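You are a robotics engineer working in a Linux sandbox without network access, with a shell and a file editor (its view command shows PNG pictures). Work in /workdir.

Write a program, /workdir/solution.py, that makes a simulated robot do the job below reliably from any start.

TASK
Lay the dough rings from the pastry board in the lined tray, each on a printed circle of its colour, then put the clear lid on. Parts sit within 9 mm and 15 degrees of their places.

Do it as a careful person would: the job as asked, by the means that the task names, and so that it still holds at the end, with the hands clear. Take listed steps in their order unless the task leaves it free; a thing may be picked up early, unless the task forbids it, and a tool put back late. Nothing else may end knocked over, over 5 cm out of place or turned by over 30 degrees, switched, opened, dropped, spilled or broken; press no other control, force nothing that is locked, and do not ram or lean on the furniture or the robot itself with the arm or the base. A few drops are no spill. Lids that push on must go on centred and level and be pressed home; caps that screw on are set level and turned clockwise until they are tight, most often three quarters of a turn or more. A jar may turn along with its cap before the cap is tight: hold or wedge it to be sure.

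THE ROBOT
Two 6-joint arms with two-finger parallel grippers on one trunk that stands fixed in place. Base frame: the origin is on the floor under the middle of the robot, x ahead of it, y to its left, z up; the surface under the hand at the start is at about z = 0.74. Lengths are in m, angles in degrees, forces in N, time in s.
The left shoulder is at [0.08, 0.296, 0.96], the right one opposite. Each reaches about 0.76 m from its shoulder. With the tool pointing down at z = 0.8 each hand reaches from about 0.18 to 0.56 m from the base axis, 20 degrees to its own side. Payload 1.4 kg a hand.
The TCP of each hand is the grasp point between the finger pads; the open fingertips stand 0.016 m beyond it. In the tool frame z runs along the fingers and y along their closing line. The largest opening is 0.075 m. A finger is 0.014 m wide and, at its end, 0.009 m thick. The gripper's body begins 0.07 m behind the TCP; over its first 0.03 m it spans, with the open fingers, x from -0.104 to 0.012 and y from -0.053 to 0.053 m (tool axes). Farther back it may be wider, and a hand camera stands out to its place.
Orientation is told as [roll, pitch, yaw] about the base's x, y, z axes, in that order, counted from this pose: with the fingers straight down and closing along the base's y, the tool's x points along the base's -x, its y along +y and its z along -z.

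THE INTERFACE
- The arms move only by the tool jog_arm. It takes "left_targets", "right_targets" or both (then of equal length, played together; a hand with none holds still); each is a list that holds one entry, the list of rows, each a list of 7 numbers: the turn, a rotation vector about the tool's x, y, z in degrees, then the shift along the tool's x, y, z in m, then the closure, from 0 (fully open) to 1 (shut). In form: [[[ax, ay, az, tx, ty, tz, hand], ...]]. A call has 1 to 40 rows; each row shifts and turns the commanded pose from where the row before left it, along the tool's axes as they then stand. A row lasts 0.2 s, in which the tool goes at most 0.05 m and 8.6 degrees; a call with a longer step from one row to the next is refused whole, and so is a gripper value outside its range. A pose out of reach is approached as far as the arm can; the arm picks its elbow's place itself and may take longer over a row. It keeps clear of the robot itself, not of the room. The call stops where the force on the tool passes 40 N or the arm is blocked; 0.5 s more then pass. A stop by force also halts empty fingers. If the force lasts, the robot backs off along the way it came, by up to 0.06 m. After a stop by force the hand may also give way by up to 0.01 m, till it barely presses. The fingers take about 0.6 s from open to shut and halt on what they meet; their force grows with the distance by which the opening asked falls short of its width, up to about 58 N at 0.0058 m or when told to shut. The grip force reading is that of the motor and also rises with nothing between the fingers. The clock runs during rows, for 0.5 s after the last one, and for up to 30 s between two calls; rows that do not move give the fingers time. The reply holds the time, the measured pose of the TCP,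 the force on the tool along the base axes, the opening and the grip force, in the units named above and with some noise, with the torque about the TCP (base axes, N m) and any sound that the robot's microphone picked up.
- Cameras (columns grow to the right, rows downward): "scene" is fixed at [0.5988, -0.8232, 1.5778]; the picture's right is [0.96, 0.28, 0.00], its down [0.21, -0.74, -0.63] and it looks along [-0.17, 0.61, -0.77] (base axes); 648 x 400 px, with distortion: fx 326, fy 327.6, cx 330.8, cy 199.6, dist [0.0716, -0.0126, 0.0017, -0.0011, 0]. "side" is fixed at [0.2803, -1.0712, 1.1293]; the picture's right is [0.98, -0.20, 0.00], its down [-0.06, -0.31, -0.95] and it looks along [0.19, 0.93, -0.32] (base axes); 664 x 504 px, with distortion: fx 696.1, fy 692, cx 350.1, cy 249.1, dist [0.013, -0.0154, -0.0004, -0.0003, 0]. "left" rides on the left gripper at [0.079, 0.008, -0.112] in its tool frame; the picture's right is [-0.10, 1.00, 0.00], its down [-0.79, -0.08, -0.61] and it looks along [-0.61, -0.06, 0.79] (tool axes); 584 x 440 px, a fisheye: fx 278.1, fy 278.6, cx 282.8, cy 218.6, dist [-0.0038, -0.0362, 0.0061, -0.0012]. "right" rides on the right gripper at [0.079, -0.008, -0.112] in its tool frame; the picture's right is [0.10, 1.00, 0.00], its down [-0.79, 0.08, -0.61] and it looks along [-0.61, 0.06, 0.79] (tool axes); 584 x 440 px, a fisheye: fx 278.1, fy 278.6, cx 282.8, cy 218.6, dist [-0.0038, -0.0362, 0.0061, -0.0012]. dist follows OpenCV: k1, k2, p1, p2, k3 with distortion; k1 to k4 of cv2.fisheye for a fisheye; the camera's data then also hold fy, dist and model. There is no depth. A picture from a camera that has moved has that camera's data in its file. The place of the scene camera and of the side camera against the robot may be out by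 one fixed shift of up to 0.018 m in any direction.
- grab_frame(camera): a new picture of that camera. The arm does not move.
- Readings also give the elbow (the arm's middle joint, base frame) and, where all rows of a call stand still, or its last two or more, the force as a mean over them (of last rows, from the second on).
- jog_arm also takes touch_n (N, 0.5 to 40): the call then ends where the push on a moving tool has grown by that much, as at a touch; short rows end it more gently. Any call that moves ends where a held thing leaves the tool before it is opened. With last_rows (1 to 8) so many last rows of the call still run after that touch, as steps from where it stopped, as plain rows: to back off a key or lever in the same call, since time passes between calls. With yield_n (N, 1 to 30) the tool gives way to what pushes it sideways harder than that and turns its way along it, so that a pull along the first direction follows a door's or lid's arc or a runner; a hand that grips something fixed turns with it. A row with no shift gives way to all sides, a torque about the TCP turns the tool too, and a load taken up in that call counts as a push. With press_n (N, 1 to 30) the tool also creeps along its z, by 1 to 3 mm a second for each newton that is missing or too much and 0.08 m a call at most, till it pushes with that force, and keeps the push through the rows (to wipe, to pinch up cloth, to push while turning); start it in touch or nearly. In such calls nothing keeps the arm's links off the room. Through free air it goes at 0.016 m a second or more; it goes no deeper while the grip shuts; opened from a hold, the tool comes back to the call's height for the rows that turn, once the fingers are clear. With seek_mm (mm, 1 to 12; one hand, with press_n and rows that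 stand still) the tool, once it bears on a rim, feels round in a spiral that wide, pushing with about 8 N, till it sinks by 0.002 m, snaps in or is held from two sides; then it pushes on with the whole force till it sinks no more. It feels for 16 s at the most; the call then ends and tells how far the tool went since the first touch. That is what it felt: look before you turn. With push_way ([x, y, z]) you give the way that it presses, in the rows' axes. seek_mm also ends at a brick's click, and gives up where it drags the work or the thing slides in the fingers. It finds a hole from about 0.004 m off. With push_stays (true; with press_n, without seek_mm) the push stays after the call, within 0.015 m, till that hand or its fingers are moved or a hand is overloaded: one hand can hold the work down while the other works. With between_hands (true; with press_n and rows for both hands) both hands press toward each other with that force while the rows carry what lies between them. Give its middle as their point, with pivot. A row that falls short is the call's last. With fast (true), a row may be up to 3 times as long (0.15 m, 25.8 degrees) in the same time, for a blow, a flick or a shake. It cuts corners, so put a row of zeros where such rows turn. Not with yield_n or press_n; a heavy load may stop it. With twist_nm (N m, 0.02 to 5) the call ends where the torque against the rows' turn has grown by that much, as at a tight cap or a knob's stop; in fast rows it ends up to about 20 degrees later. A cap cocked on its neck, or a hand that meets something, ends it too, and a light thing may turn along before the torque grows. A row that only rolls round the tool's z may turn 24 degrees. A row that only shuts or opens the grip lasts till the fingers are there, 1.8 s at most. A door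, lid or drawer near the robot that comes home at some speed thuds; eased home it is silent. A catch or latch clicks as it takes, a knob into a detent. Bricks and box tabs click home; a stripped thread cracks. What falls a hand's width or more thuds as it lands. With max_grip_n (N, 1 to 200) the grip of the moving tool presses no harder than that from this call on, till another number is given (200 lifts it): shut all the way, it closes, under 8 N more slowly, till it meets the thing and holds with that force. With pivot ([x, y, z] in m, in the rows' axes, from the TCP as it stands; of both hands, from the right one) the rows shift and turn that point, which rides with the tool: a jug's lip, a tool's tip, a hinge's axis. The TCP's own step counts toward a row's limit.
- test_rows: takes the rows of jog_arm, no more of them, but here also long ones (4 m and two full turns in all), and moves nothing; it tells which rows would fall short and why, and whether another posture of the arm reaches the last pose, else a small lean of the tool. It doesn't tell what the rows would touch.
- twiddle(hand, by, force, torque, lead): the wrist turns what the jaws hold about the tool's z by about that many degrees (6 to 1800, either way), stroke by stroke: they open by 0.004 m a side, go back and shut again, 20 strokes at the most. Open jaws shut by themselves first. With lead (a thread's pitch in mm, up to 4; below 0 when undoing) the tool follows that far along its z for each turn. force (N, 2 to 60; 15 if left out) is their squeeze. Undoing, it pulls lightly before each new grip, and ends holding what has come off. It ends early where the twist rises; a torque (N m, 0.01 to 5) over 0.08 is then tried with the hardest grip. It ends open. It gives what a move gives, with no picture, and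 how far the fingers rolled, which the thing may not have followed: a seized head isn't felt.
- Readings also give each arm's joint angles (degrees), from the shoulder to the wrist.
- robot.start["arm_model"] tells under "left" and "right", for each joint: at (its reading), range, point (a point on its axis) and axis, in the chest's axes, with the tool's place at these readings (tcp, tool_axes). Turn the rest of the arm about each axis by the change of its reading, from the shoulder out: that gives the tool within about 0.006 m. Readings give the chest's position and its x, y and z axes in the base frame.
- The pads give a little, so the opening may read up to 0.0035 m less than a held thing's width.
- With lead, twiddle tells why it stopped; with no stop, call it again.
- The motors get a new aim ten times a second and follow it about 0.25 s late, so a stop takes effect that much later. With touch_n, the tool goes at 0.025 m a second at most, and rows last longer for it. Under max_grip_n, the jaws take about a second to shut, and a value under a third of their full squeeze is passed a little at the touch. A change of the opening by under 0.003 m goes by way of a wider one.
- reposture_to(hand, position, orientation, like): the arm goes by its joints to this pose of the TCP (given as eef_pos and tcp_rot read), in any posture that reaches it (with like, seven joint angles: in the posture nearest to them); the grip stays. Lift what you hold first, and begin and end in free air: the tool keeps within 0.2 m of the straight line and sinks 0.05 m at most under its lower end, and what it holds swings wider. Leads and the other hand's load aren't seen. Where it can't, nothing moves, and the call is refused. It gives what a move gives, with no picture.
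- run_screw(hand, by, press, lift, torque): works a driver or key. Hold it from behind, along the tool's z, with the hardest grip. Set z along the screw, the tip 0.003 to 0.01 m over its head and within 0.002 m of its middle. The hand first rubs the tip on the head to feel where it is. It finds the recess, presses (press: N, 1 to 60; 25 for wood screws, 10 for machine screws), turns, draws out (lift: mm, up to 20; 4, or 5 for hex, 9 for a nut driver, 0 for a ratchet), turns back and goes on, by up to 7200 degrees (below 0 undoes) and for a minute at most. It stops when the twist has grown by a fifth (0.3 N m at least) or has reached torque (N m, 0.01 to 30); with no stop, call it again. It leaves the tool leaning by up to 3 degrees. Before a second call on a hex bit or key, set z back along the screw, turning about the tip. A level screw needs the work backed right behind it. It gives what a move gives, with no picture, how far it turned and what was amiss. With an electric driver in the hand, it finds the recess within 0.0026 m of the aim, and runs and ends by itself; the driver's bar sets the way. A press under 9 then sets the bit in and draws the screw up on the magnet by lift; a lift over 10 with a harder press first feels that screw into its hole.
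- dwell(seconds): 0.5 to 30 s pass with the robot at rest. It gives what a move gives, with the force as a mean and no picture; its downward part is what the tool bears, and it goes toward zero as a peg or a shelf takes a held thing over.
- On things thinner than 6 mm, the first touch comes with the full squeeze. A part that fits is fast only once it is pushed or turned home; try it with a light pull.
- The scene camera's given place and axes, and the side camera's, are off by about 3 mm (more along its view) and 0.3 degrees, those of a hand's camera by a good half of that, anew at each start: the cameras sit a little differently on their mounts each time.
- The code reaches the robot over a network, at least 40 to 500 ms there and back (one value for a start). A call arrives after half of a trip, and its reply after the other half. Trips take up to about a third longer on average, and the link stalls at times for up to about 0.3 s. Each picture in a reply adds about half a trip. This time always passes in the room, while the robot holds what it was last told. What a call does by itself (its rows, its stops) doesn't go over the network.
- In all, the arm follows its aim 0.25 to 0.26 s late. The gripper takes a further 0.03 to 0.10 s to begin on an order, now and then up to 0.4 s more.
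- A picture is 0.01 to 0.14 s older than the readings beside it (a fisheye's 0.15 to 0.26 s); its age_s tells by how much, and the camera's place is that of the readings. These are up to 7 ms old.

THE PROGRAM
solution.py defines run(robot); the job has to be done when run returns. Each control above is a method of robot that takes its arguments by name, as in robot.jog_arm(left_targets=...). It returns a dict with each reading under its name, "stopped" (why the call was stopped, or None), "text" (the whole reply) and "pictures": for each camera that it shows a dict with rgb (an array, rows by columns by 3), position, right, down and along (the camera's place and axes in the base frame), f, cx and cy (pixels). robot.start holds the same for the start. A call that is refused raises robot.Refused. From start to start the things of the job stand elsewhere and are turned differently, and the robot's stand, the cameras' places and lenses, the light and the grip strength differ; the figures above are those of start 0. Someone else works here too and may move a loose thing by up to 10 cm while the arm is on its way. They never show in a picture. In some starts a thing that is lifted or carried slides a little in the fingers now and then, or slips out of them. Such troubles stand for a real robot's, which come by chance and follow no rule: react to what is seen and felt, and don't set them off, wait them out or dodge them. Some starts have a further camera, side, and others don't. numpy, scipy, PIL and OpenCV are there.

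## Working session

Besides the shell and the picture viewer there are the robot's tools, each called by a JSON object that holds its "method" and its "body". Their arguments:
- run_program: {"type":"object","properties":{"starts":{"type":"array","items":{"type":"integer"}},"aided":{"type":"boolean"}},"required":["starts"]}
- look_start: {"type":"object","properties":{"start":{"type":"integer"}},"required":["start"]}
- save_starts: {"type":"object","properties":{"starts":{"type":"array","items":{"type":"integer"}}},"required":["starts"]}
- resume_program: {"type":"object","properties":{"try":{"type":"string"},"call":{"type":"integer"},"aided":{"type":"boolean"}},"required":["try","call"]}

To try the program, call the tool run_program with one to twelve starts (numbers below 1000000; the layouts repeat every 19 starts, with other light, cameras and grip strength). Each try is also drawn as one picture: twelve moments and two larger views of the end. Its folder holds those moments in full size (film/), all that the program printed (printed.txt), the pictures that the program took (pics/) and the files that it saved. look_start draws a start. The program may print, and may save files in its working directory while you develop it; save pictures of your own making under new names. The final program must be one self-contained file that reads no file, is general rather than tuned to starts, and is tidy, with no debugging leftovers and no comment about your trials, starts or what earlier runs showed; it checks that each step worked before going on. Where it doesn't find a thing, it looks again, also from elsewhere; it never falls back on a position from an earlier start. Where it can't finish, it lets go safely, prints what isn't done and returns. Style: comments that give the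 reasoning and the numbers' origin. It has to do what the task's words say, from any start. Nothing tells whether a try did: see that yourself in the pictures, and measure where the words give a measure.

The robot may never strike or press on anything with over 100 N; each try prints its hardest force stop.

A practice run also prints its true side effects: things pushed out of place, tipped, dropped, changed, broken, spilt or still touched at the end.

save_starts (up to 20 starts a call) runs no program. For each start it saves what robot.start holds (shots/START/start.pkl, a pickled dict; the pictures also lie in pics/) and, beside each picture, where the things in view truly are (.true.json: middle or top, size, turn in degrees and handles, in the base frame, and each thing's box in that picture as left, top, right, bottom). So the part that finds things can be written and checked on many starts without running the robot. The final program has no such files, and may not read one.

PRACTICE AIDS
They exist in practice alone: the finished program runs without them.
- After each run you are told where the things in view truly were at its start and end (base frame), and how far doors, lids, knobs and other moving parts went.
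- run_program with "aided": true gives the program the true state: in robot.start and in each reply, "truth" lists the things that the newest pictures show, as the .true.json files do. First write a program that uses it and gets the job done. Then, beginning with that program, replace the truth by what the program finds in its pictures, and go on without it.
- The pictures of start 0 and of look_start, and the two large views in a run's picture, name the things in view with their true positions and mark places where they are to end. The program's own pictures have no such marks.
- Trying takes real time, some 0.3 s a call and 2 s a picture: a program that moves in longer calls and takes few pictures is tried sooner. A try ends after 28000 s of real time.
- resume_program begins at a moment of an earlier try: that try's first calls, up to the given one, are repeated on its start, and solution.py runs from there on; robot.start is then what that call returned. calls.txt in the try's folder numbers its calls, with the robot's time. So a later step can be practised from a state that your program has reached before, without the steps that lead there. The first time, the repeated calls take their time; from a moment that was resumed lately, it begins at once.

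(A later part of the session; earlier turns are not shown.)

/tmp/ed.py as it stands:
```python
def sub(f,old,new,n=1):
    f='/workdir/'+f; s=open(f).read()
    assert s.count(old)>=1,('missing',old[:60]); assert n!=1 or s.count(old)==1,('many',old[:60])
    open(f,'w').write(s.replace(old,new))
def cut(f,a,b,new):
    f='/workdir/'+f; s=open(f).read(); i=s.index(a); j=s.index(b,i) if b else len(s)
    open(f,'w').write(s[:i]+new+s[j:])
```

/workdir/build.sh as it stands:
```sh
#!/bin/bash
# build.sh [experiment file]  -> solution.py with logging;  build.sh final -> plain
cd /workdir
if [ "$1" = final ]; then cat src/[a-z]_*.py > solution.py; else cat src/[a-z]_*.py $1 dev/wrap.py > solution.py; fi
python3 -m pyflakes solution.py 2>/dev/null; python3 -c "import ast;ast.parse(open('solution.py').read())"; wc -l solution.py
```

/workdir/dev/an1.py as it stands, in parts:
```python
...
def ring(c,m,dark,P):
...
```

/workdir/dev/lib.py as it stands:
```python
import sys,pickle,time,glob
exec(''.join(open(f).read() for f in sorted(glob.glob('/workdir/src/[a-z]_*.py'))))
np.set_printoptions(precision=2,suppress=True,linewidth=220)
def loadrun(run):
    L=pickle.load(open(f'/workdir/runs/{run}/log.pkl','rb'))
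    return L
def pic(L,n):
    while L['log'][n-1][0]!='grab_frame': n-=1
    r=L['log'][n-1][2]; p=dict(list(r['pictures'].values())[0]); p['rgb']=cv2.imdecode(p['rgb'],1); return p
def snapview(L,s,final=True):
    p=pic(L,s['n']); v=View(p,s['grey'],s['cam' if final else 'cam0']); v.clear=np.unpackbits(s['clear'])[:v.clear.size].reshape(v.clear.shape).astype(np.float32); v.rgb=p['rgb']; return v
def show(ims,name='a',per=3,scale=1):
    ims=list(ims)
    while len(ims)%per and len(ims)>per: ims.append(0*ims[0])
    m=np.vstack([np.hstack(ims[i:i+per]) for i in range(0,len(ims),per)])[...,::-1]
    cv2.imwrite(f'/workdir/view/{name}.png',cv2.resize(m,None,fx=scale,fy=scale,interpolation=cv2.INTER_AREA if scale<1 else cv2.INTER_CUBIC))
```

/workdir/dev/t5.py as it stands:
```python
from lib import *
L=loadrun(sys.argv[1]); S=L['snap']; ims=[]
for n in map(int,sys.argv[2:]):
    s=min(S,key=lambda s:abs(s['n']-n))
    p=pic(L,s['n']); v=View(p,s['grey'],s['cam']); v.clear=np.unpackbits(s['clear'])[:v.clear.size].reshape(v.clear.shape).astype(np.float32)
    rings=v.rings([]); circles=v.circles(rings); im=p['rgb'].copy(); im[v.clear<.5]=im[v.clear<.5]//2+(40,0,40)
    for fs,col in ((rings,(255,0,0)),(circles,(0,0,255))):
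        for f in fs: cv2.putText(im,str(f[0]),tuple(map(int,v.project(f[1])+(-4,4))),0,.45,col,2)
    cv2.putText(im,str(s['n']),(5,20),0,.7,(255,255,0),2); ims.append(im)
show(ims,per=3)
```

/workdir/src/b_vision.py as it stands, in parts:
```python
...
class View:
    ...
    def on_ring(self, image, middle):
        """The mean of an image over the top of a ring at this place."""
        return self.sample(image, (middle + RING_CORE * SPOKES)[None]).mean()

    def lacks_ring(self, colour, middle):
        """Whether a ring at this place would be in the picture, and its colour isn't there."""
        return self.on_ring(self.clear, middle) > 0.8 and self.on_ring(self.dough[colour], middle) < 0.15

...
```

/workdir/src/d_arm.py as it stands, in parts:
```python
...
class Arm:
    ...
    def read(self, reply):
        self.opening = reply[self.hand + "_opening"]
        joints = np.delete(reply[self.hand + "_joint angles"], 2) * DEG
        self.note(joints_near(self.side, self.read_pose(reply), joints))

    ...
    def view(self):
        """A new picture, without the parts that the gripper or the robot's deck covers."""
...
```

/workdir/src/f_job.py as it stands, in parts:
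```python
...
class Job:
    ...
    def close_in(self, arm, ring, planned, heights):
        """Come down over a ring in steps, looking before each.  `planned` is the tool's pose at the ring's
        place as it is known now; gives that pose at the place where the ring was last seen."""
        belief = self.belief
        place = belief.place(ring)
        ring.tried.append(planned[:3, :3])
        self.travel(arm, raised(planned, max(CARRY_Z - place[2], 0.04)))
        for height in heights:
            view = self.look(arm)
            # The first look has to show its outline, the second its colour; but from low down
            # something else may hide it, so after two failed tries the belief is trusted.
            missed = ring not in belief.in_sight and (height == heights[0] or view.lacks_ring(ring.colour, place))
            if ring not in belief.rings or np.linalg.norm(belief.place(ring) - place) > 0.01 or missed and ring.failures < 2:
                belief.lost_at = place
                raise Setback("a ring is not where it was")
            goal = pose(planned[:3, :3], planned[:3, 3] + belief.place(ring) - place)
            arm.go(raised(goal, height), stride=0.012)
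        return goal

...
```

{"method": "run_program", "body": {"starts": [163,169,153,155,157,158,159,160,162,165], "aided": true}}

```text
start 163: the program ran to its end; ended at 714 s after 362 calls; force stops 0; side effects: none; picture: runs/023_start163/film.png
truly, at the start (base frame, m): lined tray middle [0.52, -0.095, 0.761], turned -90.0 degrees; plain dough ring middle [0.374, 0.368, 0.756], turned -167.0 degrees; plain dough ring middle [0.493, 0.081, 0.757], turned 9.0 degrees; plain dough ring middle [0.648, 0.429, 0.748], turned 21.0 degrees; plain dough ring middle [0.387, 0.179, 0.757], turned -136.0 degrees; plain dough ring middle [0.775, 0.101, 0.748], turned -177.0 degrees; cocoa dough ring middle [0.458, 0.323, 0.757], turned -2.0 degrees; cocoa dough ring middle [0.607, 0.088, 0.757], turned -151.0 degrees; cocoa dough ring middle [0.388, 0.251, 0.757], turned 157.0 degrees; cocoa dough ring middle [0.459, 0.178, 0.757], turned 132.0 degrees; cocoa dough ring middle [0.562, 0.43, 0.748], turned 134.0 degrees; pandan dough ring middle [0.387, 0.107, 0.757], turned -69.0 degrees; pandan dough ring middle [0.604, 0.178, 0.757], turned 136.0 degrees; pandan dough ring middle [0.759, 0.29, 0.748], turned 35.0 degrees; pandan dough ring middle [0.459, 0.251, 0.757], turned 65.0 degrees; pandan dough ring middle [0.534, 0.257, 0.757], turned -100.0 degrees
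truly, at the end (base frame, m): lined tray middle [0.518, -0.096, 0.761], turned -90.0 degrees; plain dough ring middle [0.46, -0.033, 0.752], turned 57.0 degrees; plain dough ring middle [0.635, -0.032, 0.752], turned -26.0 degrees; plain dough ring middle [0.517, -0.029, 0.752], turned -39.0 degrees; plain dough ring middle [0.576, -0.031, 0.752], turned -159.0 degrees; plain dough ring middle [0.4, -0.03, 0.752], turned 145.0 degrees; cocoa dough ring middle [0.459, -0.096, 0.752], turned -38.0 degrees; cocoa dough ring middle [0.574, -0.095, 0.752], turned -155.0 degrees; cocoa dough ring middle [0.518, -0.095, 0.752], turned 132.0 degrees; cocoa dough ring middle [0.636, -0.095, 0.752], turned 106.0 degrees; cocoa dough ring middle [0.4, -0.096, 0.752], turned 97.0 degrees; pandan dough ring middle [0.576, -0.158, 0.752], turned -105.0 degrees; pandan dough ring middle [0.521, -0.16, 0.752], turned 102.0 degrees; pandan dough ring middle [0.401, -0.16, 0.752], turned -5.0 degrees; pandan dough ring middle [0.635, -0.159, 0.752], turned 51.0 degrees; pandan dough ring middle [0.458, -0.159, 0.752], turned -144.0 degrees
106 Setback: the jaws closed to 0.049 m, not well on a ring
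The rings lie on their circles and the lid is on.
TRUE n 15 worst 3.0 mean 1.5 tray [-2. -1.]

start 169: the program ran to its end; ended at 787 s after 415 calls; force stops 0; side effects: none; picture: runs/023_start169/film.png
truly, at the start (base frame, m): lined tray middle [0.385, -0.182, 0.761], turned -85.0 degrees; plain dough ring middle [0.237, 0.273, 0.757], turned 90.0 degrees; plain dough ring middle [0.29, 0.035, 0.757], turned 177.0 degrees; plain dough ring middle [0.357, 0.401, 0.748], turned 62.0 degrees; plain dough ring middle [0.265, 0.375, 0.748], turned -16.0 degrees; plain dough ring middle [0.453, 0.129, 0.757], turned -52.0 degrees; cocoa dough ring middle [0.308, 0.273, 0.757], turned -2.0 degrees; cocoa dough ring middle [0.381, 0.056, 0.757], turned 107.0 degrees; cocoa dough ring middle [0.189, 0.191, 0.755], turned -91.0 degrees; cocoa dough ring middle [0.309, 0.128, 0.757], turned 132.0 degrees; cocoa dough ring middle [0.46, 0.322, 0.755], turned 86.0 degrees; pandan dough ring middle [0.189, 0.116, 0.755], turned 128.0 degrees; pandan dough ring middle [0.669, 0.044, 0.748], turned 13.0 degrees; pandan dough ring middle [0.421, 0.238, 0.757], turned 33.0 degrees; pandan dough ring middle [0.309, 0.201, 0.757], turned 65.0 degrees; pandan dough ring middle [0.381, 0.129, 0.757], turned 40.0 degrees
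truly, at the end (base frame, m): lined tray middle [0.385, -0.181, 0.761], turned -85.0 degrees; plain dough ring middle [0.263, -0.126, 0.752], turned 70.0 degrees; plain dough ring middle [0.437, -0.114, 0.752], turned 159.0 degrees; plain dough ring middle [0.378, -0.117, 0.752], turned 18.0 degrees; plain dough ring middle [0.32, -0.12, 0.752], turned -128.0 degrees; plain dough ring middle [0.498, -0.106, 0.752], turned -52.0 degrees; cocoa dough ring middle [0.384, -0.181, 0.752], turned 0.0 degrees; cocoa dough ring middle [0.503, -0.171, 0.752], turned 75.0 degrees; cocoa dough ring middle [0.267, -0.19, 0.752], turned 176.0 degrees; cocoa dough ring middle [0.444, -0.177, 0.752], turned 102.0 degrees; cocoa dough ring middle [0.329, -0.189, 0.752], turned -23.0 degrees; pandan dough ring middle [0.272, -0.257, 0.752], turned 91.0 degrees; pandan dough ring middle [0.332, -0.251, 0.752], turned -7.0 degrees; pandan dough ring middle [0.388, -0.243, 0.752], turned -74.0 degrees; pandan dough ring middle [0.448, -0.24, 0.752], turned 16.0 degrees; pandan dough ring middle [0.505, -0.236, 0.752], turned 31.0 degrees
476 Setback: a ring is not where it was
552 Setback: a ring is not where it was
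564 Setback: a ring is not where it was
639 Setback: a ring is not where it was
743 Setback: the right arm stopped: stopped in row 20 (right hand): the held thing left the tool; the commanded pose is now
The rings lie on their circles and the lid is on.
TRUE n 15 worst 3.8 mean 1.9 tray [0. 1.]

start 153: the program ran to its end; ended at 862 s after 362 calls; force stops 0; side effects: none; picture: runs/023_start153/film.png
truly, at the start (base frame, m): lined tray middle [0.42, -0.195, 0.761], turned -90.0 degrees; plain dough ring middle [0.255, 0.316, 0.748], turned 143.0 degrees; plain dough ring middle [0.539, -0.019, 0.757], turned 179.0 degrees; plain dough ring middle [0.486, 0.353, 0.748], turned 172.0 degrees; plain dough ring middle [0.287, 0.079, 0.757], turned -136.0 degrees; plain dough ring middle [0.738, 0.142, 0.748], turned -10.0 degrees; cocoa dough ring middle [0.358, 0.223, 0.757], turned -2.0 degrees; cocoa dough ring middle [0.428, -0.026, 0.757], turned -84.0 degrees; cocoa dough ring middle [0.288, 0.151, 0.757], turned 157.0 degrees; cocoa dough ring middle [0.359, 0.078, 0.757], turned 132.0 degrees; cocoa dough ring middle [0.484, 0.235, 0.757], turned -129.0 degrees; pandan dough ring middle [0.287, 0.007, 0.757], turned -69.0 degrees; pandan dough ring middle [0.63, 0.085, 0.748], turned -124.0 degrees; pandan dough ring middle [0.49, 0.137, 0.757], turned 106.0 degrees; pandan dough ring middle [0.384, 0.335, 0.748], turned 164.0 degrees; pandan dough ring middle [0.463, 0.056, 0.757], turned -32.0 degrees
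truly, at the end (base frame, m): lined tray middle [0.419, -0.195, 0.761], turned -90.0 degrees; plain dough ring middle [0.361, -0.133, 0.752], turned 30.0 degrees; plain dough ring middle [0.537, -0.131, 0.752], turned 138.0 degrees; plain dough ring middle [0.476, -0.132, 0.752], turned 118.0 degrees; plain dough ring middle [0.421, -0.129, 0.752], turned -135.0 degrees; plain dough ring middle [0.302, -0.133, 0.752], turned -29.0 degrees; cocoa dough ring middle [0.419, -0.197, 0.752], turned -40.0 degrees; cocoa dough ring middle [0.478, -0.196, 0.752], turned -136.0 degrees; cocoa dough ring middle [0.361, -0.195, 0.752], turned 119.0 degrees; cocoa dough ring middle [0.538, -0.194, 0.752], turned 94.0 degrees; cocoa dough ring middle [0.304, -0.195, 0.752], turned 168.0 degrees; pandan dough ring middle [0.477, -0.258, 0.752], turned -81.0 degrees; pandan dough ring middle [0.305, -0.259, 0.752], turned -160.0 degrees; pandan dough ring middle [0.419, -0.26, 0.752], turned 109.0 degrees; pandan dough ring middle [0.361, -0.259, 0.752], turned 113.0 degrees; pandan dough ring middle [0.535, -0.26, 0.752], turned -32.0 degrees
The rings lie on their circles and the lid is on.
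TRUE n 15 worst 3.4 mean 1.7 tray [-1.  0.]

start 155: the program ran to its end; ended at 781 s after 425 calls; force stops 0; side effects: none; picture: runs/023_start155/film.png
truly, at the start (base frame, m): lined tray middle [0.509, -0.189, 0.761], turned -91.0 degrees; plain dough ring middle [0.337, 0.223, 0.757], turned 90.0 degrees; plain dough ring middle [0.409, 0.007, 0.757], turned -161.0 degrees; plain dough ring middle [0.498, 0.213, 0.757], turned -106.0 degrees; plain dough ring middle [0.337, 0.079, 0.757], turned -136.0 degrees; plain dough ring middle [0.609, 0.119, 0.753], turned -118.0 degrees; cocoa dough ring middle [0.411, 0.31, 0.748], turned -173.0 degrees; cocoa dough ring middle [0.74, 0.121, 0.748], turned 151.0 degrees; cocoa dough ring middle [0.338, 0.151, 0.757], turned 157.0 degrees; cocoa dough ring middle [0.409, 0.078, 0.757], turned 132.0 degrees; cocoa dough ring middle [0.33, 0.304, 0.748], turned -156.0 degrees; pandan dough ring middle [0.337, 0.007, 0.757], turned -69.0 degrees; pandan dough ring middle [0.505, 0.323, 0.748], turned -74.0 degrees; pandan dough ring middle [0.661, 0.011, 0.748], turned 108.0 degrees; pandan dough ring middle [0.63, 0.313, 0.748], turned -13.0 degrees; pandan dough ring middle [0.497, 0.012, 0.757], turned 168.0 degrees
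truly, at the end (base frame, m): lined tray middle [0.509, -0.189, 0.761], turned -91.0 degrees; plain dough ring middle [0.51, -0.124, 0.752], turned 60.0 degrees; plain dough ring middle [0.629, -0.127, 0.752], turned -162.0 degrees; plain dough ring middle [0.45, -0.125, 0.752], turned -142.0 degrees; plain dough ring middle [0.57, -0.126, 0.752], turned -154.0 degrees; plain dough ring middle [0.394, -0.126, 0.752], turned -159.0 degrees; cocoa dough ring middle [0.51, -0.19, 0.752], turned 88.0 degrees; cocoa dough ring middle [0.391, -0.185, 0.752], turned 118.0 degrees; cocoa dough ring middle [0.57, -0.19, 0.752], turned 97.0 degrees; cocoa dough ring middle [0.626, -0.19, 0.752], turned 95.0 degrees; cocoa dough ring middle [0.451, -0.189, 0.752], turned 107.0 degrees; pandan dough ring middle [0.625, -0.257, 0.752], turned -78.0 degrees; pandan dough ring middle [0.509, -0.254, 0.752], turned -118.0 degrees; pandan dough ring middle [0.395, -0.248, 0.752], turned 130.0 degrees; pandan dough ring middle [0.45, -0.253, 0.752], turned -53.0 degrees; pandan dough ring middle [0.567, -0.253, 0.752], turned 179.0 degrees
The rings lie on their circles and the lid is on.
TRUE n 15 worst 5.5 mean 1.9 tray [0. 0.]

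start 157: the program ran to its end; ended at 769 s after 394 calls; force stops 0; side effects: none; picture: runs/023_start157/film.png
truly, at the start (base frame, m): lined tray middle [0.496, -0.205, 0.761], turned -88.0 degrees; plain dough ring middle [0.332, 0.312, 0.748], turned -160.0 degrees; plain dough ring middle [0.415, 0.001, 0.757], turned -159.0 degrees; plain dough ring middle [0.504, 0.108, 0.757], turned -9.0 degrees; plain dough ring middle [0.341, 0.071, 0.757], turned -134.0 degrees; plain dough ring middle [0.692, 0.039, 0.748], turned 152.0 degrees; cocoa dough ring middle [0.409, 0.218, 0.757], turned 0.0 degrees; cocoa dough ring middle [0.487, 0.003, 0.757], turned 109.0 degrees; cocoa dough ring middle [0.301, 0.173, 0.757], turned 113.0 degrees; cocoa dough ring middle [0.415, 0.327, 0.748], turned 1.0 degrees; cocoa dough ring middle [0.615, 0.324, 0.748], turned -79.0 degrees; pandan dough ring middle [0.343, 0.0, 0.757], turned -67.0 degrees; pandan dough ring middle [0.482, 0.22, 0.757], turned -92.0 degrees; pandan dough ring middle [0.676, 0.147, 0.748], turned -4.0 degrees; pandan dough ring middle [0.431, 0.105, 0.757], turned -92.0 degrees; pandan dough ring middle [0.566, -0.018, 0.757], turned 26.0 degrees
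truly, at the end (base frame, m): lined tray middle [0.497, -0.205, 0.761], turned -88.0 degrees; plain dough ring middle [0.438, -0.141, 0.752], turned 154.0 degrees; plain dough ring middle [0.553, -0.139, 0.752], turned 119.0 degrees; plain dough ring middle [0.496, -0.141, 0.752], turned -34.0 degrees; plain dough ring middle [0.611, -0.136, 0.752], turned -146.0 degrees; plain dough ring middle [0.376, -0.144, 0.752], turned 137.0 degrees; cocoa dough ring middle [0.554, -0.203, 0.752], turned -13.0 degrees; cocoa dough ring middle [0.614, -0.2, 0.752], turned 84.0 degrees; cocoa dough ring middle [0.499, -0.205, 0.752], turned 87.0 degrees; cocoa dough ring middle [0.439, -0.207, 0.752], turned -9.0 degrees; cocoa dough ring middle [0.381, -0.21, 0.752], turned -110.0 degrees; pandan dough ring middle [0.619, -0.265, 0.752], turned -151.0 degrees; pandan dough ring middle [0.441, -0.27, 0.752], turned -124.0 degrees; pandan dough ring middle [0.382, -0.273, 0.752], turned -115.0 degrees; pandan dough ring middle [0.558, -0.265, 0.752], turned -87.0 degrees; pandan dough ring middle [0.499, -0.27, 0.752], turned 55.0 degrees
The rings lie on their circles and the lid is on.
TRUE n 15 worst 2.6 mean 1.4 tray [1. 0.]

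start 158: the program ran to its end; ended at 774 s after 419 calls; force stops 0; side effects: none; picture: runs/023_start158/film.png
truly, at the start (base frame, m): lined tray middle [0.52, -0.095, 0.761], turned -90.0 degrees; plain dough ring middle [0.387, 0.323, 0.757], turned 90.0 degrees; plain dough ring middle [0.459, 0.107, 0.757], turned -161.0 degrees; plain dough ring middle [0.489, 0.459, 0.748], turned 139.0 degrees; plain dough ring middle [0.358, 0.168, 0.757], turned -13.0 degrees; plain dough ring middle [0.539, 0.167, 0.757], turned 82.0 degrees; cocoa dough ring middle [0.627, 0.451, 0.748], turned 96.0 degrees; cocoa dough ring middle [0.568, 0.081, 0.757], turned 4.0 degrees; cocoa dough ring middle [0.388, 0.251, 0.757], turned 157.0 degrees; cocoa dough ring middle [0.459, 0.178, 0.757], turned 132.0 degrees; cocoa dough ring middle [0.748, 0.086, 0.748], turned -20.0 degrees; pandan dough ring middle [0.336, 0.084, 0.754], turned -93.0 degrees; pandan dough ring middle [0.504, 0.283, 0.757], turned 12.0 degrees; pandan dough ring middle [0.775, 0.372, 0.748], turned -4.0 degrees; pandan dough ring middle [0.715, 0.19, 0.748], turned 23.0 degrees; pandan dough ring middle [0.399, 0.461, 0.748], turned -32.0 degrees
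truly, at the end (base frame, m): lined tray middle [0.52, -0.095, 0.761], turned -90.0 degrees; plain dough ring middle [0.521, -0.031, 0.752], turned 31.0 degrees; plain dough ring middle [0.641, -0.033, 0.752], turned -176.0 degrees; plain dough ring middle [0.405, -0.031, 0.752], turned 74.0 degrees; plain dough ring middle [0.463, -0.031, 0.752], turned -35.0 degrees; plain dough ring middle [0.579, -0.033, 0.752], turned 46.0 degrees; cocoa dough ring middle [0.463, -0.097, 0.752], turned 42.0 degrees; cocoa dough ring middle [0.521, -0.096, 0.752], turned -14.0 degrees; cocoa dough ring middle [0.579, -0.095, 0.752], turned 45.0 degrees; cocoa dough ring middle [0.638, -0.096, 0.752], turned 101.0 degrees; cocoa dough ring middle [0.405, -0.094, 0.752], turned -38.0 degrees; pandan dough ring middle [0.634, -0.162, 0.752], turned -81.0 degrees; pandan dough ring middle [0.578, -0.161, 0.752], turned -109.0 degrees; pandan dough ring middle [0.461, -0.158, 0.752], turned -64.0 degrees; pandan dough ring middle [0.403, -0.159, 0.752], turned -12.0 degrees; pandan dough ring middle [0.52, -0.161, 0.752], turned -110.0 degrees
387 Setback: a ring is not where it was
559 Setback: the jaws closed to 0.050 m, not well on a ring
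The rings lie on their circles and the lid is on.
TRUE n 15 worst 4.3 mean 2.0 tray [0. 0.]

start 159: the program ran to its end; ended at 677 s after 374 calls; force stops 0; side effects: none; picture: runs/023_start159/film.png
truly, at the start (base frame, m): lined tray middle [0.504, -0.204, 0.761], turned -91.0 degrees; plain dough ring middle [0.474, 0.353, 0.748], turned -16.0 degrees; plain dough ring middle [0.566, 0.025, 0.757], turned -58.0 degrees; plain dough ring middle [0.481, 0.151, 0.757], turned -27.0 degrees; plain dough ring middle [0.315, 0.078, 0.757], turned -5.0 degrees; plain dough ring middle [0.67, 0.079, 0.748], turned -136.0 degrees; cocoa dough ring middle [0.408, 0.223, 0.757], turned -2.0 degrees; cocoa dough ring middle [0.481, 0.006, 0.757], turned 107.0 degrees; cocoa dough ring middle [0.332, 0.195, 0.757], turned -168.0 degrees; cocoa dough ring middle [0.409, 0.078, 0.757], turned 132.0 degrees; cocoa dough ring middle [0.604, 0.24, 0.754], turned 28.0 degrees; pandan dough ring middle [0.279, -0.01, 0.753], turned 166.0 degrees; pandan dough ring middle [0.299, 0.305, 0.748], turned -82.0 degrees; pandan dough ring middle [0.553, 0.151, 0.757], turned -119.0 degrees; pandan dough ring middle [0.392, 0.338, 0.748], turned 100.0 degrees; pandan dough ring middle [0.747, -0.068, 0.748], turned 47.0 degrees
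truly, at the end (base frame, m): lined tray middle [0.504, -0.205, 0.761], turned -91.0 degrees; plain dough ring middle [0.442, -0.139, 0.752], turned -74.0 degrees; plain dough ring middle [0.623, -0.14, 0.752], turned -44.0 degrees; plain dough ring middle [0.504, -0.14, 0.752], turned -24.0 degrees; plain dough ring middle [0.563, -0.141, 0.752], turned -31.0 degrees; plain dough ring middle [0.388, -0.14, 0.752], turned -156.0 degrees; cocoa dough ring middle [0.445, -0.204, 0.752], turned -119.0 degrees; cocoa dough ring middle [0.563, -0.207, 0.752], turned 82.0 degrees; cocoa dough ring middle [0.503, -0.205, 0.752], turned 130.0 degrees; cocoa dough ring middle [0.623, -0.205, 0.752], turned 94.0 degrees; cocoa dough ring middle [0.386, -0.204, 0.752], turned -6.0 degrees; pandan dough ring middle [0.621, -0.272, 0.752], turned 144.0 degrees; pandan dough ring middle [0.444, -0.268, 0.752], turned -89.0 degrees; pandan dough ring middle [0.562, -0.269, 0.752], turned 147.0 degrees; pandan dough ring middle [0.505, -0.269, 0.752], turned 52.0 degrees; pandan dough ring middle [0.386, -0.269, 0.752], turned 80.0 degrees
379 Setback: a ring is not where it was
The rings lie on their circles and the lid is on.
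TRUE n 15 worst 4.5 mean 1.6 tray [ 0. -1.]

start 160: the program ran to its end; ended at 756 s after 397 calls; force stops 0; side effects: none; picture: runs/023_start160/film.png
truly, at the start (base frame, m): lined tray middle [0.47, -0.195, 0.761], turned -90.0 degrees; plain dough ring middle [0.337, 0.223, 0.757], turned 90.0 degrees; plain dough ring middle [0.409, 0.007, 0.757], turned -161.0 degrees; plain dough ring middle [0.481, 0.151, 0.757], turned -27.0 degrees; plain dough ring middle [0.337, 0.079, 0.757], turned -136.0 degrees; plain dough ring middle [0.513, -0.002, 0.757], turned 55.0 degrees; cocoa dough ring middle [0.408, 0.223, 0.757], turned -2.0 degrees; cocoa dough ring middle [0.688, -0.006, 0.748], turned 166.0 degrees; cocoa dough ring middle [0.338, 0.151, 0.757], turned 157.0 degrees; cocoa dough ring middle [0.409, 0.078, 0.757], turned 132.0 degrees; cocoa dough ring middle [0.701, 0.107, 0.748], turned 105.0 degrees; pandan dough ring middle [0.337, 0.007, 0.757], turned -69.0 degrees; pandan dough ring middle [0.484, 0.356, 0.748], turned -132.0 degrees; pandan dough ring middle [0.61, 0.171, 0.753], turned 1.0 degrees; pandan dough ring middle [0.397, 0.37, 0.748], turned 127.0 degrees; pandan dough ring middle [0.599, 0.351, 0.748], turned 108.0 degrees
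truly, at the end (base frame, m): lined tray middle [0.47, -0.195, 0.761], turned -90.0 degrees; plain dough ring middle [0.412, -0.132, 0.752], turned 60.0 degrees; plain dough ring middle [0.587, -0.13, 0.752], turned -163.0 degrees; plain dough ring middle [0.356, -0.13, 0.752], turned -31.0 degrees; plain dough ring middle [0.47, -0.13, 0.752], turned -145.0 degrees; plain dough ring middle [0.529, -0.131, 0.752], turned 71.0 degrees; cocoa dough ring middle [0.469, -0.196, 0.752], turned -51.0 degrees; cocoa dough ring middle [0.411, -0.194, 0.752], turned 149.0 degrees; cocoa dough ring middle [0.531, -0.194, 0.752], turned 96.0 degrees; cocoa dough ring middle [0.589, -0.194, 0.752], turned 94.0 degrees; cocoa dough ring middle [0.355, -0.195, 0.752], turned 61.0 degrees; pandan dough ring middle [0.586, -0.259, 0.752], turned -78.0 degrees; pandan dough ring middle [0.529, -0.258, 0.752], turned 172.0 degrees; pandan dough ring middle [0.351, -0.26, 0.752], turned -49.0 degrees; pandan dough ring middle [0.471, -0.26, 0.752], turned 79.0 degrees; pandan dough ring middle [0.412, -0.26, 0.752], turned 56.0 degrees
The rings lie on their circles and the lid is on.
TRUE n 15 worst 3.5 mean 1.5 tray [0. 0.]

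start 162: the program ran to its end; ended at 726 s after 341 calls; force stops 0; side effects: none; picture: runs/023_start162/film.png
truly, at the start (base frame, m): lined tray middle [0.374, -0.15, 0.761], turned -92.0 degrees; plain dough ring middle [0.204, 0.297, 0.757], turned -162.0 degrees; plain dough ring middle [0.309, 0.057, 0.757], turned -161.0 degrees; plain dough ring middle [0.381, 0.201, 0.757], turned -27.0 degrees; plain dough ring middle [0.237, 0.129, 0.757], turned -136.0 degrees; plain dough ring middle [0.549, 0.175, 0.748], turned 104.0 degrees; cocoa dough ring middle [0.308, 0.273, 0.757], turned -2.0 degrees; cocoa dough ring middle [0.398, 0.033, 0.757], turned 21.0 degrees; cocoa dough ring middle [0.238, 0.201, 0.757], turned 157.0 degrees; cocoa dough ring middle [0.309, 0.128, 0.757], turned 132.0 degrees; cocoa dough ring middle [0.517, 0.396, 0.748], turned -145.0 degrees; pandan dough ring middle [0.237, 0.057, 0.757], turned -69.0 degrees; pandan dough ring middle [0.642, -0.035, 0.748], turned 2.0 degrees; pandan dough ring middle [0.453, 0.201, 0.757], turned -119.0 degrees; pandan dough ring middle [0.364, 0.369, 0.748], turned 62.0 degrees; pandan dough ring middle [0.381, 0.129, 0.757], turned 40.0 degrees
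truly, at the end (base frame, m): lined tray middle [0.375, -0.15, 0.761], turned -92.0 degrees; plain dough ring middle [0.26, -0.083, 0.752], turned 150.0 degrees; plain dough ring middle [0.432, -0.088, 0.752], turned -162.0 degrees; plain dough ring middle [0.373, -0.088, 0.752], turned -56.0 degrees; plain dough ring middle [0.317, -0.086, 0.752], turned -124.0 degrees; plain dough ring middle [0.493, -0.09, 0.752], turned 77.0 degrees; cocoa dough ring middle [0.318, -0.151, 0.752], turned -10.0 degrees; cocoa dough ring middle [0.492, -0.154, 0.752], turned -6.0 degrees; cocoa dough ring middle [0.258, -0.147, 0.752], turned -169.0 degrees; cocoa dough ring middle [0.375, -0.151, 0.752], turned 128.0 degrees; cocoa dough ring middle [0.436, -0.157, 0.752], turned 170.0 degrees; pandan dough ring middle [0.254, -0.212, 0.752], turned -41.0 degrees; pandan dough ring middle [0.373, -0.216, 0.752], turned 35.0 degrees; pandan dough ring middle [0.433, -0.212, 0.752], turned -122.0 degrees; pandan dough ring middle [0.314, -0.214, 0.752], turned -4.0 degrees; pandan dough ring middle [0.489, -0.217, 0.752], turned 20.0 degrees
The rings lie on their circles and the lid is on.
TRUE n 15 worst 5.5 mean 2.5 tray [1. 0.]

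start 165: the program ran to its end; ended at 751 s after 403 calls; force stops 0; side effects: none; picture: runs/023_start165/film.png
truly, at the start (base frame, m): lined tray middle [0.482, -0.197, 0.761], turned -90.0 degrees; plain dough ring middle [0.315, 0.166, 0.757], turned 68.0 degrees; plain dough ring middle [0.48, -0.013, 0.757], turned 90.0 degrees; plain dough ring middle [0.43, 0.139, 0.757], turned -172.0 degrees; plain dough ring middle [0.337, 0.079, 0.757], turned -136.0 degrees; plain dough ring middle [0.674, 0.259, 0.748], turned -134.0 degrees; cocoa dough ring middle [0.408, 0.223, 0.757], turned -2.0 degrees; cocoa dough ring middle [0.755, 0.043, 0.748], turned -110.0 degrees; cocoa dough ring middle [0.322, 0.342, 0.748], turned 97.0 degrees; cocoa dough ring middle [0.413, 0.336, 0.748], turned -163.0 degrees; cocoa dough ring middle [0.571, -0.011, 0.757], turned 21.0 degrees; pandan dough ring middle [0.337, 0.007, 0.757], turned -69.0 degrees; pandan dough ring middle [0.554, 0.3, 0.748], turned -54.0 degrees; pandan dough ring middle [0.553, 0.152, 0.757], turned -119.0 degrees; pandan dough ring middle [0.654, -0.002, 0.748], turned 73.0 degrees; pandan dough ring middle [0.55, 0.076, 0.757], turned -5.0 degrees
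truly, at the end (base frame, m): lined tray middle [0.482, -0.196, 0.761], turned -90.0 degrees; plain dough ring middle [0.423, -0.131, 0.752], turned 39.0 degrees; plain dough ring middle [0.542, -0.132, 0.752], turned 106.0 degrees; plain dough ring middle [0.6, -0.133, 0.752], turned -180.0 degrees; plain dough ring middle [0.482, -0.131, 0.752], turned -149.0 degrees; plain dough ring middle [0.366, -0.13, 0.752], turned -172.0 degrees; cocoa dough ring middle [0.541, -0.199, 0.752], turned -27.0 degrees; cocoa dough ring middle [0.363, -0.195, 0.752], turned -129.0 degrees; cocoa dough ring middle [0.423, -0.197, 0.752], turned 49.0 degrees; cocoa dough ring middle [0.482, -0.195, 0.752], turned 94.0 degrees; cocoa dough ring middle [0.599, -0.196, 0.752], turned 3.0 degrees; pandan dough ring middle [0.597, -0.262, 0.752], turned -74.0 degrees; pandan dough ring middle [0.423, -0.258, 0.752], turned -167.0 degrees; pandan dough ring middle [0.481, -0.258, 0.752], turned -138.0 degrees; pandan dough ring middle [0.365, -0.261, 0.752], turned 46.0 degrees; pandan dough ring middle [0.539, -0.26, 0.752], turned -91.0 degrees
The rings lie on their circles and the lid is on.
TRUE n 15 worst 3.0 mean 1.6 tray [0. 1.]
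```

```bash
cd /workdir/dev; python3 an14.py 023; grep -n -B4 -A2 SETBACK ../runs/023_start169/events.txt | cut -c1-170 | head -60; tail -22 ../runs/023_start169/events.txt | cut -c1-170; grep -h LIDSITS ../runs/023_*/events.txt | grep True
```

```text
181 0.0
mean [ 0.2  9.8 24.5 49.8  8.3  0.9 10.7  0.   0.4  1.1] sd [ 1.8  1.4 13.   0.8  2.   2.   1.8  0.   0.5  0.8]
-20 -2 21 slips 0.0 tilt 25 open 49.9 inhand [-2.2  9.9] z 9.0
-2 0 62 slips 0.0 tilt 22 open 49.9 inhand [-0.  10.8] z 9.6
0 2 68 slips 0.0 tilt 24 open 49.7 inhand [ 1.5 10.9] z 10.0
2 4 27 slips 0.0 tilt 30 open 49.7 inhand [ 3.3 10.8] z 10.1
4 5.5 3 slips 0.0 tilt 34 open 49.4 inhand [ 4.9 10.9] z 10.5
5.5 7 0 slips 0.0 tilt nan open nan inhand [nan nan] z nan
7 20 0 slips 0.0 tilt nan open nan inhand [nan nan] z nan
R tilt -40 10 4 [-1.1  8.2] [1.  0.7] [-0.2 10.6] 0.0
R tilt 10 25 44 [ 0.2 10. ] [1.4 1.3] [ 0.8 11. ] 0.0
R tilt 25 36 35 [ 0.7 10. ] [1.9 0.9] [ 2.1 11.7] 0.0
R tilt 36 60 17 [ 0.9 10.5] [1.8 0.9] [ 1.9 11.5] 0.0
L tilt -40 10 10 [0.7 8.3] [1.2 1.4] [0.9 8.7] 0.0
L tilt 10 25 26 [-1.2  9. ] [1.2 1.4] [-1.   9.4] 0.0
L tilt 25 36 29 [-0.1  9.8] [1.9 1.4] [ 0.2 10.2] 0.0
L tilt 36 60 16 [ 0.9 10.6] [1.9 1.3] [ 1.8 11.5] 0.0
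228-244   465   laid off [-3.8 -4.8 -0.6]
229-244   465 plan 3 1.1s -6.6
230-244   465 PICK left cocoa [192. 193. 754.] cost 4.2 yaw/tilt 3 -6 open 66
231-247   476   see l (4, 4) 15 T [ 0.4  0.6 -0.4] 
232:247   476 SETBACK a ring is not where it was
233-251   482   see l (3, 3) 15 T [2.6 0.4 0.9] 
234-251   482 plan 3 0.9s -6.2
--
265-282   541   laid off [4.8 2.3 0.3]
266-282   541 plan 2 1.1s 2.3
267-282   541 PICK left cocoa [191. 192. 754.] cost 8.2 yaw/tilt 3 -6 open 69
268-285   552   see l (2, 2) 15 T [ 0.2  0.  -0. ] 
269:285   552 SETBACK a ring is not where it was
270-289   559   see l (2, 2) 15 T [1.2 0.4 0.3] 
271-289   559 plan 2 1.1s 7.5
272-289   559 PICK left pandan [186. 116. 749.] cost 15.1 yaw/tilt -2 -6 open 57
273-291   564   see l (10, 10) 15 T [ 0.1  0.4 -0.1] ~0[-2.3 -4.1  2.5] 
274:291   564 SETBACK a ring is not where it was
275-295   570   see l (2, 2) 15 T [0.3 0.5 0.1] 
276-295   570 plan 2 0.8s 8.2
--
307-326   629   laid off [-2.6  2.4 -0. ]
308-326   629 plan 1 0.9s 13.1
309-326   629 PICK left pandan [186. 117. 749.] cost 17.3 yaw/tilt -1 -6 open 57
310-329   639   see l (10, 10) 15 T [ 0.1  1.  -0.4] 
311:329   639 SETBACK a ring is not where it was
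312-333   646   see l (1, 1) 15 T [-0.7  0.4 -0.2] 
313-333   646 plan 1 0.9s 19.6
--
361-382   736   fitlid 75 [ 485.7 -487.9  837.9] [-0.4 -0.3 -3. ] change [-0.1 -0.8  0.6] [-0.1 -0.1 -0.1]
362-382   736   see r (5, 5) 15 T [-0.2 -0.5 -0.8] 
363-384   738   fitlid 75 [ 486.1 -488.   837.7] [ 0.  -0.3 -3.1] change [ 0.  -0.2 -0. ] [0.1 0.  0. ]
364-384   738   see r (5, 6) 15 T [0.1 0.2 0.5] 
365:385   743 SETBACK the right arm stopped: stopped in row 20 (right hand): the held thing left the tool; the commanded pose is now the measured one
366-391   750   fitlid 0 none
367-391   750   fitlid 132 [ 457.6 -296.2  787.6] [4.  1.8 3. ] change [ 0.  -3.1  5.6] [ 4.   1.7 -0. ]
395   756   see r (5, 5) 13 T [-1.   0.6  1.4] -1[ 444. -178.  752.] -1[ 385. -181.  751.] ~1[ 0.7  3.6 -0. ] ~2[1.1 3.6 0. ] ~0[ 0.3  3.5 -0.1] ~0[ 0.2  3.1 -0. ] ~2[1.2
396   758   trim [ 1.4 -0.5 -0.6] -> [ 1.4 -0.5 -0.6] 0
397   760   grip 0.0196 35.6 at [ 457.6 -296.2  799.7]
399   762   fitlid 75 [ 458.8 -295.9  837.2] [-0.4 -0.1  3. ] change [ 0.6 -0.5  0.1] [-0.  -0.1  0. ]
399   762   see r (4, 6) 15 T [ 0.4 -0.3  0.1] +1[ 445. -175.  752.] +1[ 384. -179.  752.] 
401   764   fitlid 75 [ 459.4 -295.6  836.8] [-0.2 -0.3  3.1] change [ 0.  -0.1 -0. ] [ 0. -0.  0.]
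401   764   see r (6, 7) 15 T [ 0.2 -0.  -0. ] 
403   768   fitlid 75 [ 386.2 -178.6  836.3] [0.1 0.  5. ] change [ 0.1 -0.1 -0.1] [-0.1 -0.  -0.1]
403   768   see r (7, 8) 14 T [-0.4  0.1 -1. ] -1[ 330. -186.  751.] 
405   770   fitlid 75 [ 387.7 -179.6  811.9] [-0.  -0.3  5.3] change [ 0.  -0.   0.1] [ 0.1  0.1 -0.1]
405   770   see r (7, 7) 14 T [-0.5  0.  -0.4] 
407   772   fitlid 75 [ 386.7 -178.5  796.9] [ 0.2 -0.7  5.4] change [-0.  0.  0.] [ 0.  -0.1  0.1]
407   772   see r (6, 6) 14 T [-0.6 -0.1 -0.3] 
407   772   trim [ 0.   1.   1.5  0.1  0.7 -0.4] -> [ 0.   1.   1.5  0.1  0.7 -0.4] 0
410   778   grip 0.0447 0.0 at [ 384.4 -178.2  794. ]
413   782   fitlid 0 none
413   782   fitlid 136 [ 384.6 -178.9  783.5] [0.3 0.2 5.4] change [-2.8 -2.4  1.5] [ 0.3  0.2 -0.6]
413   782   fitlid 136 [ 384.6 -178.9  783.6] [0.2 0.2 5.4] change [-0.  0.  0.] [-0.  0.  0.]
413   782   fitlid 136 [ 384.6 -178.9  783.5] [0.3 0.2 5.4] change [ 0.  -0.1 -0.1] [ 0.1  0.  -0. ]
413   782   see r (9, 10) 13 T [0.7 0.5 0.2] -1[ 269. -188.  751.] 
413   782 LIDSITS True [0.2 1.4 0.3] [0.4 0.  0.4]
414   787 TRUE 0:[-2 -2  0] 1:[ 0 -1  0] 2:[-3  2  0] 3:[-1  0  0] 4:[-3 -1  0] 5:[-1  1  0] 6:[ 2 -3  0] 7:[-1  0  0] 8:[ 1 -1  0] 9:[1 0 0] 10:[1 1 0] 11:[-1  2  0] 12:
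360   856 LIDSITS True [-1.2  0.6 -0.2] [0.3 0.1 0.3]
423   776 LIDSITS True [-0.3  2.9  0.3] [ 0.2  0.2 -0. ]
392   764 LIDSITS True [-2.6 -0.7 -0.3] [0.4 0.1 0.2]
417   767 LIDSITS True [-0.4  0.1  0.3] [ 0.  -0.   0.2]
372   672 LIDSITS True [-2.   1.1 -1.2] [ 0.2  0.3 -0. ]
395   750 LIDSITS True [ 0.7 -0.4  0. ] [0.4 0.2 0.2]
339   720 LIDSITS True [-0.2 -0.8  0.7] [-0.1  0.1 -0.2]
360   707 LIDSITS True [-0.4  1.4 -0.4] [0.2 0.1 0.2]
401   745 LIDSITS True [ 1.2  1.7 -0. ] [ 0.4 -0.   0.2]
413   782 LIDSITS True [0.2 1.4 0.3] [0.4 0.  0.4]/workdir/dev/an14.py:20: RuntimeWarning: Mean of empty slice.
  k=(R[:,0]>=a)&(R[:,0]<b); print(a,b,k.sum(),'slips',R[k,7].sum(),'tilt %.0f'%R[k,2].mean(),'open %.1f'%R[k,3].mean(),'inhand',np.nanmean(R[k,5:7],0),'z %.1f'%R[k,1].mean())
numpy/_core/_methods.py:144: RuntimeWarning: invalid value encountered in scalar divide
  ret = ret.dtype.type(ret / rcount)
/workdir/dev/an14.py:20: RuntimeWarning: Mean of empty slice
  k=(R[:,0]>=a)&(R[:,0]<b); print(a,b,k.sum(),'slips',R[k,7].sum(),'tilt %.0f'%R[k,2].mean(),'open %.1f'%R[k,3].mean(),'inhand',np.nanmean(R[k,5:7],0),'z %.1f'%R[k,1].mean())
```

View /workdir/runs/023_start169/film.png

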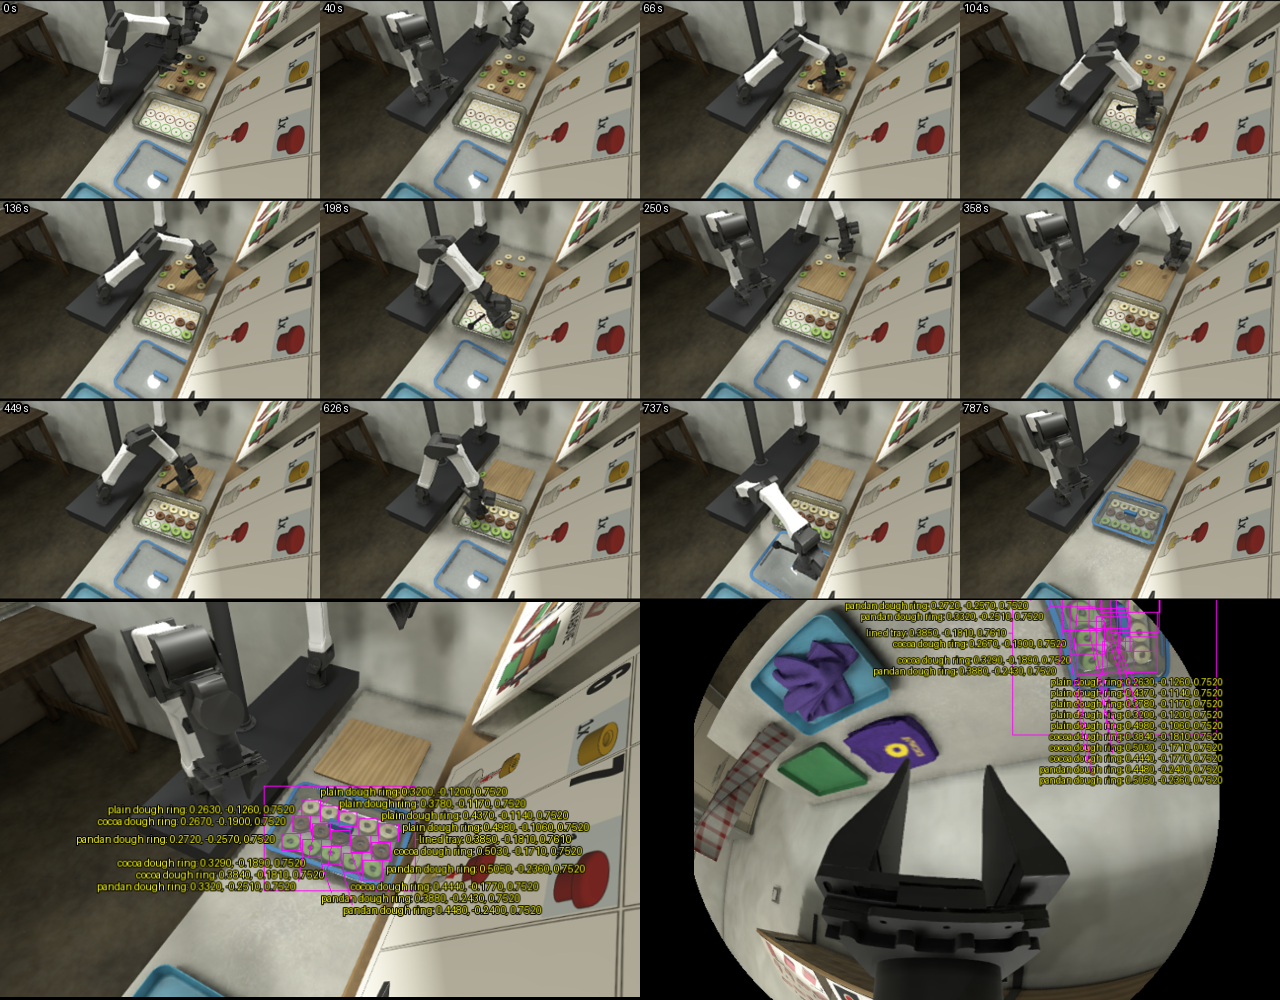

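```bash
cd /workdir/dev; grep -h -B2 -A1 "SETBACK a ring" ../runs/023_start15[89]/events.txt | cut -c1-170; grep -h -B4 -A1 "SETBACK the jaws" ../runs/023_*/events.txt | cut -c1-170; OMP_NUM_THREADS=1 python3 t5.py 023_start169 247 291 329 | tail -5
```

```text
210   385   see l (2, 2) 15 T [0.4 1.4 0.6] 
212   387   see l (0, 1) 16 T [0. 0. 0.] +2[345. 468. 748.] 
212   387 SETBACK a ring is not where it was
216   396   see l (13, 14) 15 T [1.2 0.3 0.4] -2[403. 453. 746.] 
--
213   377   see r (3, 3) 15 T [ 0.1  0.1 -0.2] 
215   379   see r (1, 2) 16 T [-0.4  0.1  0.2] +1[393. 173. 757.] 
215   379 SETBACK a ring is not where it was
220   393   see l (10, 10) 15 T [ 1.1 -0.5 -0.6] -1[407. 226. 757.] ~1[2.1 3.1 0. ] ~1[ 2.1  3.6 -0.1] ~0[ 2.7  3.2 -0. ] ~0[ 2.7  3.7 -0.1] ~2[1.4 3.1 0.1] ~1[ 2.3  4.2 
301   547   see l (2, 2) 15 T [ 0.1 -0.   0.2] 
306   554   trim [ 3.1 -0.7  5.6] -> [ 0.3 -0.5  2.4] 4
308   558   grip 0.0496 9.5 at [714.  168.9 752.3]
309   559   grip 0.0725 0.0 at [713.8 168.5 752.1]
309   559 SETBACK the jaws closed to 0.050 m, not well on a ring
313   566   see l (13, 14) 15 T [0.2 0.6 0.5] ~0[-2.  -2.3  2.8] 
--
 50    98   see r (2, 2) 15 T [-0.  -0.3 -0.7] 
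 51   100   trim [-0.8  0.9  2.3] -> [-0.8  0.9  2.3] 0
 53   105   grip 0.0489 7.7 at [382.2 102.7 761.3]
 54   106   grip 0.073 0.1 at [382.2 103.4 761.2]
 54   106 SETBACK the jaws closed to 0.049 m, not well on a ring
 59   120   see l (14, 14) 15 T [-0.1 -0.1  0.8] 
```

View /workdir/view/a.png

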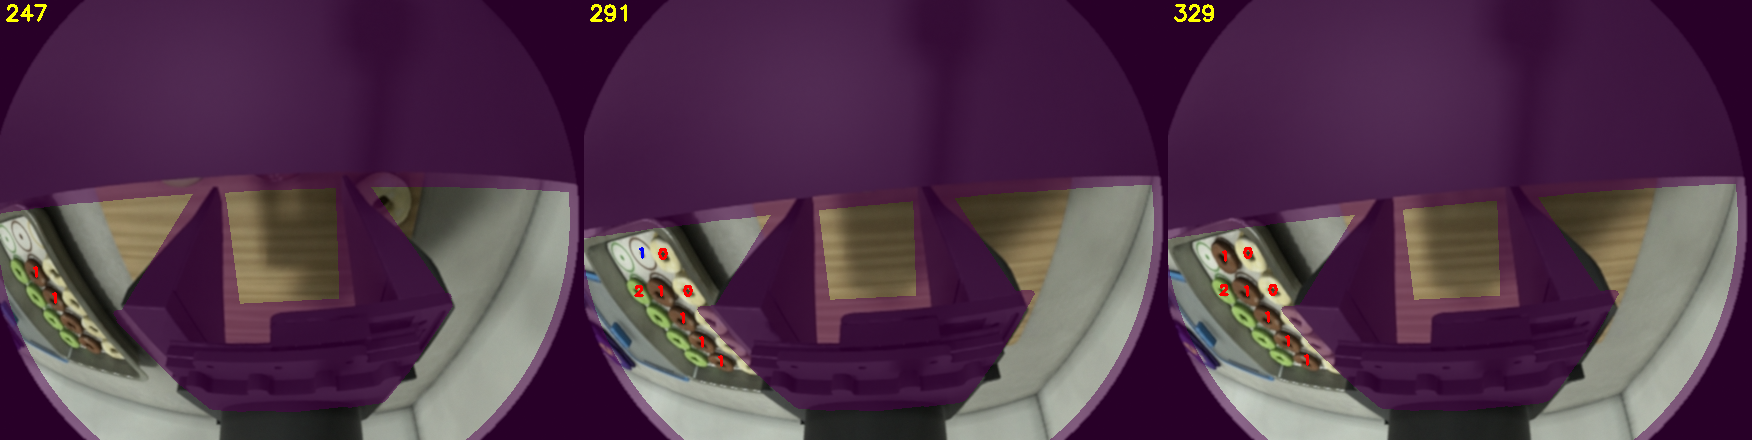

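```bash
cd /workdir; python3 - <<'E'
exec(open('/tmp/ed.py').read())
sub('src/f_job.py','''            # The first look has to show its outline, the second its colour; but from low down
            # something else may hide it, so after two failed tries the belief is trusted.
            missed = ring not in belief.in_sight and (height == heights[0] or view.lacks_ring(ring.colour, place))
''','''            # Unless the deck hides it, the first look has to show its outline and the second its colour.
            # From low down something else may be in the way, so after two failed tries the belief is trusted.
            due = height == heights[0] and view.on_ring(view.clear, place) > 0.6
            missed = ring not in belief.in_sight and (due or view.lacks_ring(ring.colour, place))
''')
E
./build.sh dev/e7.py
```

```text
2001 solution.py
```

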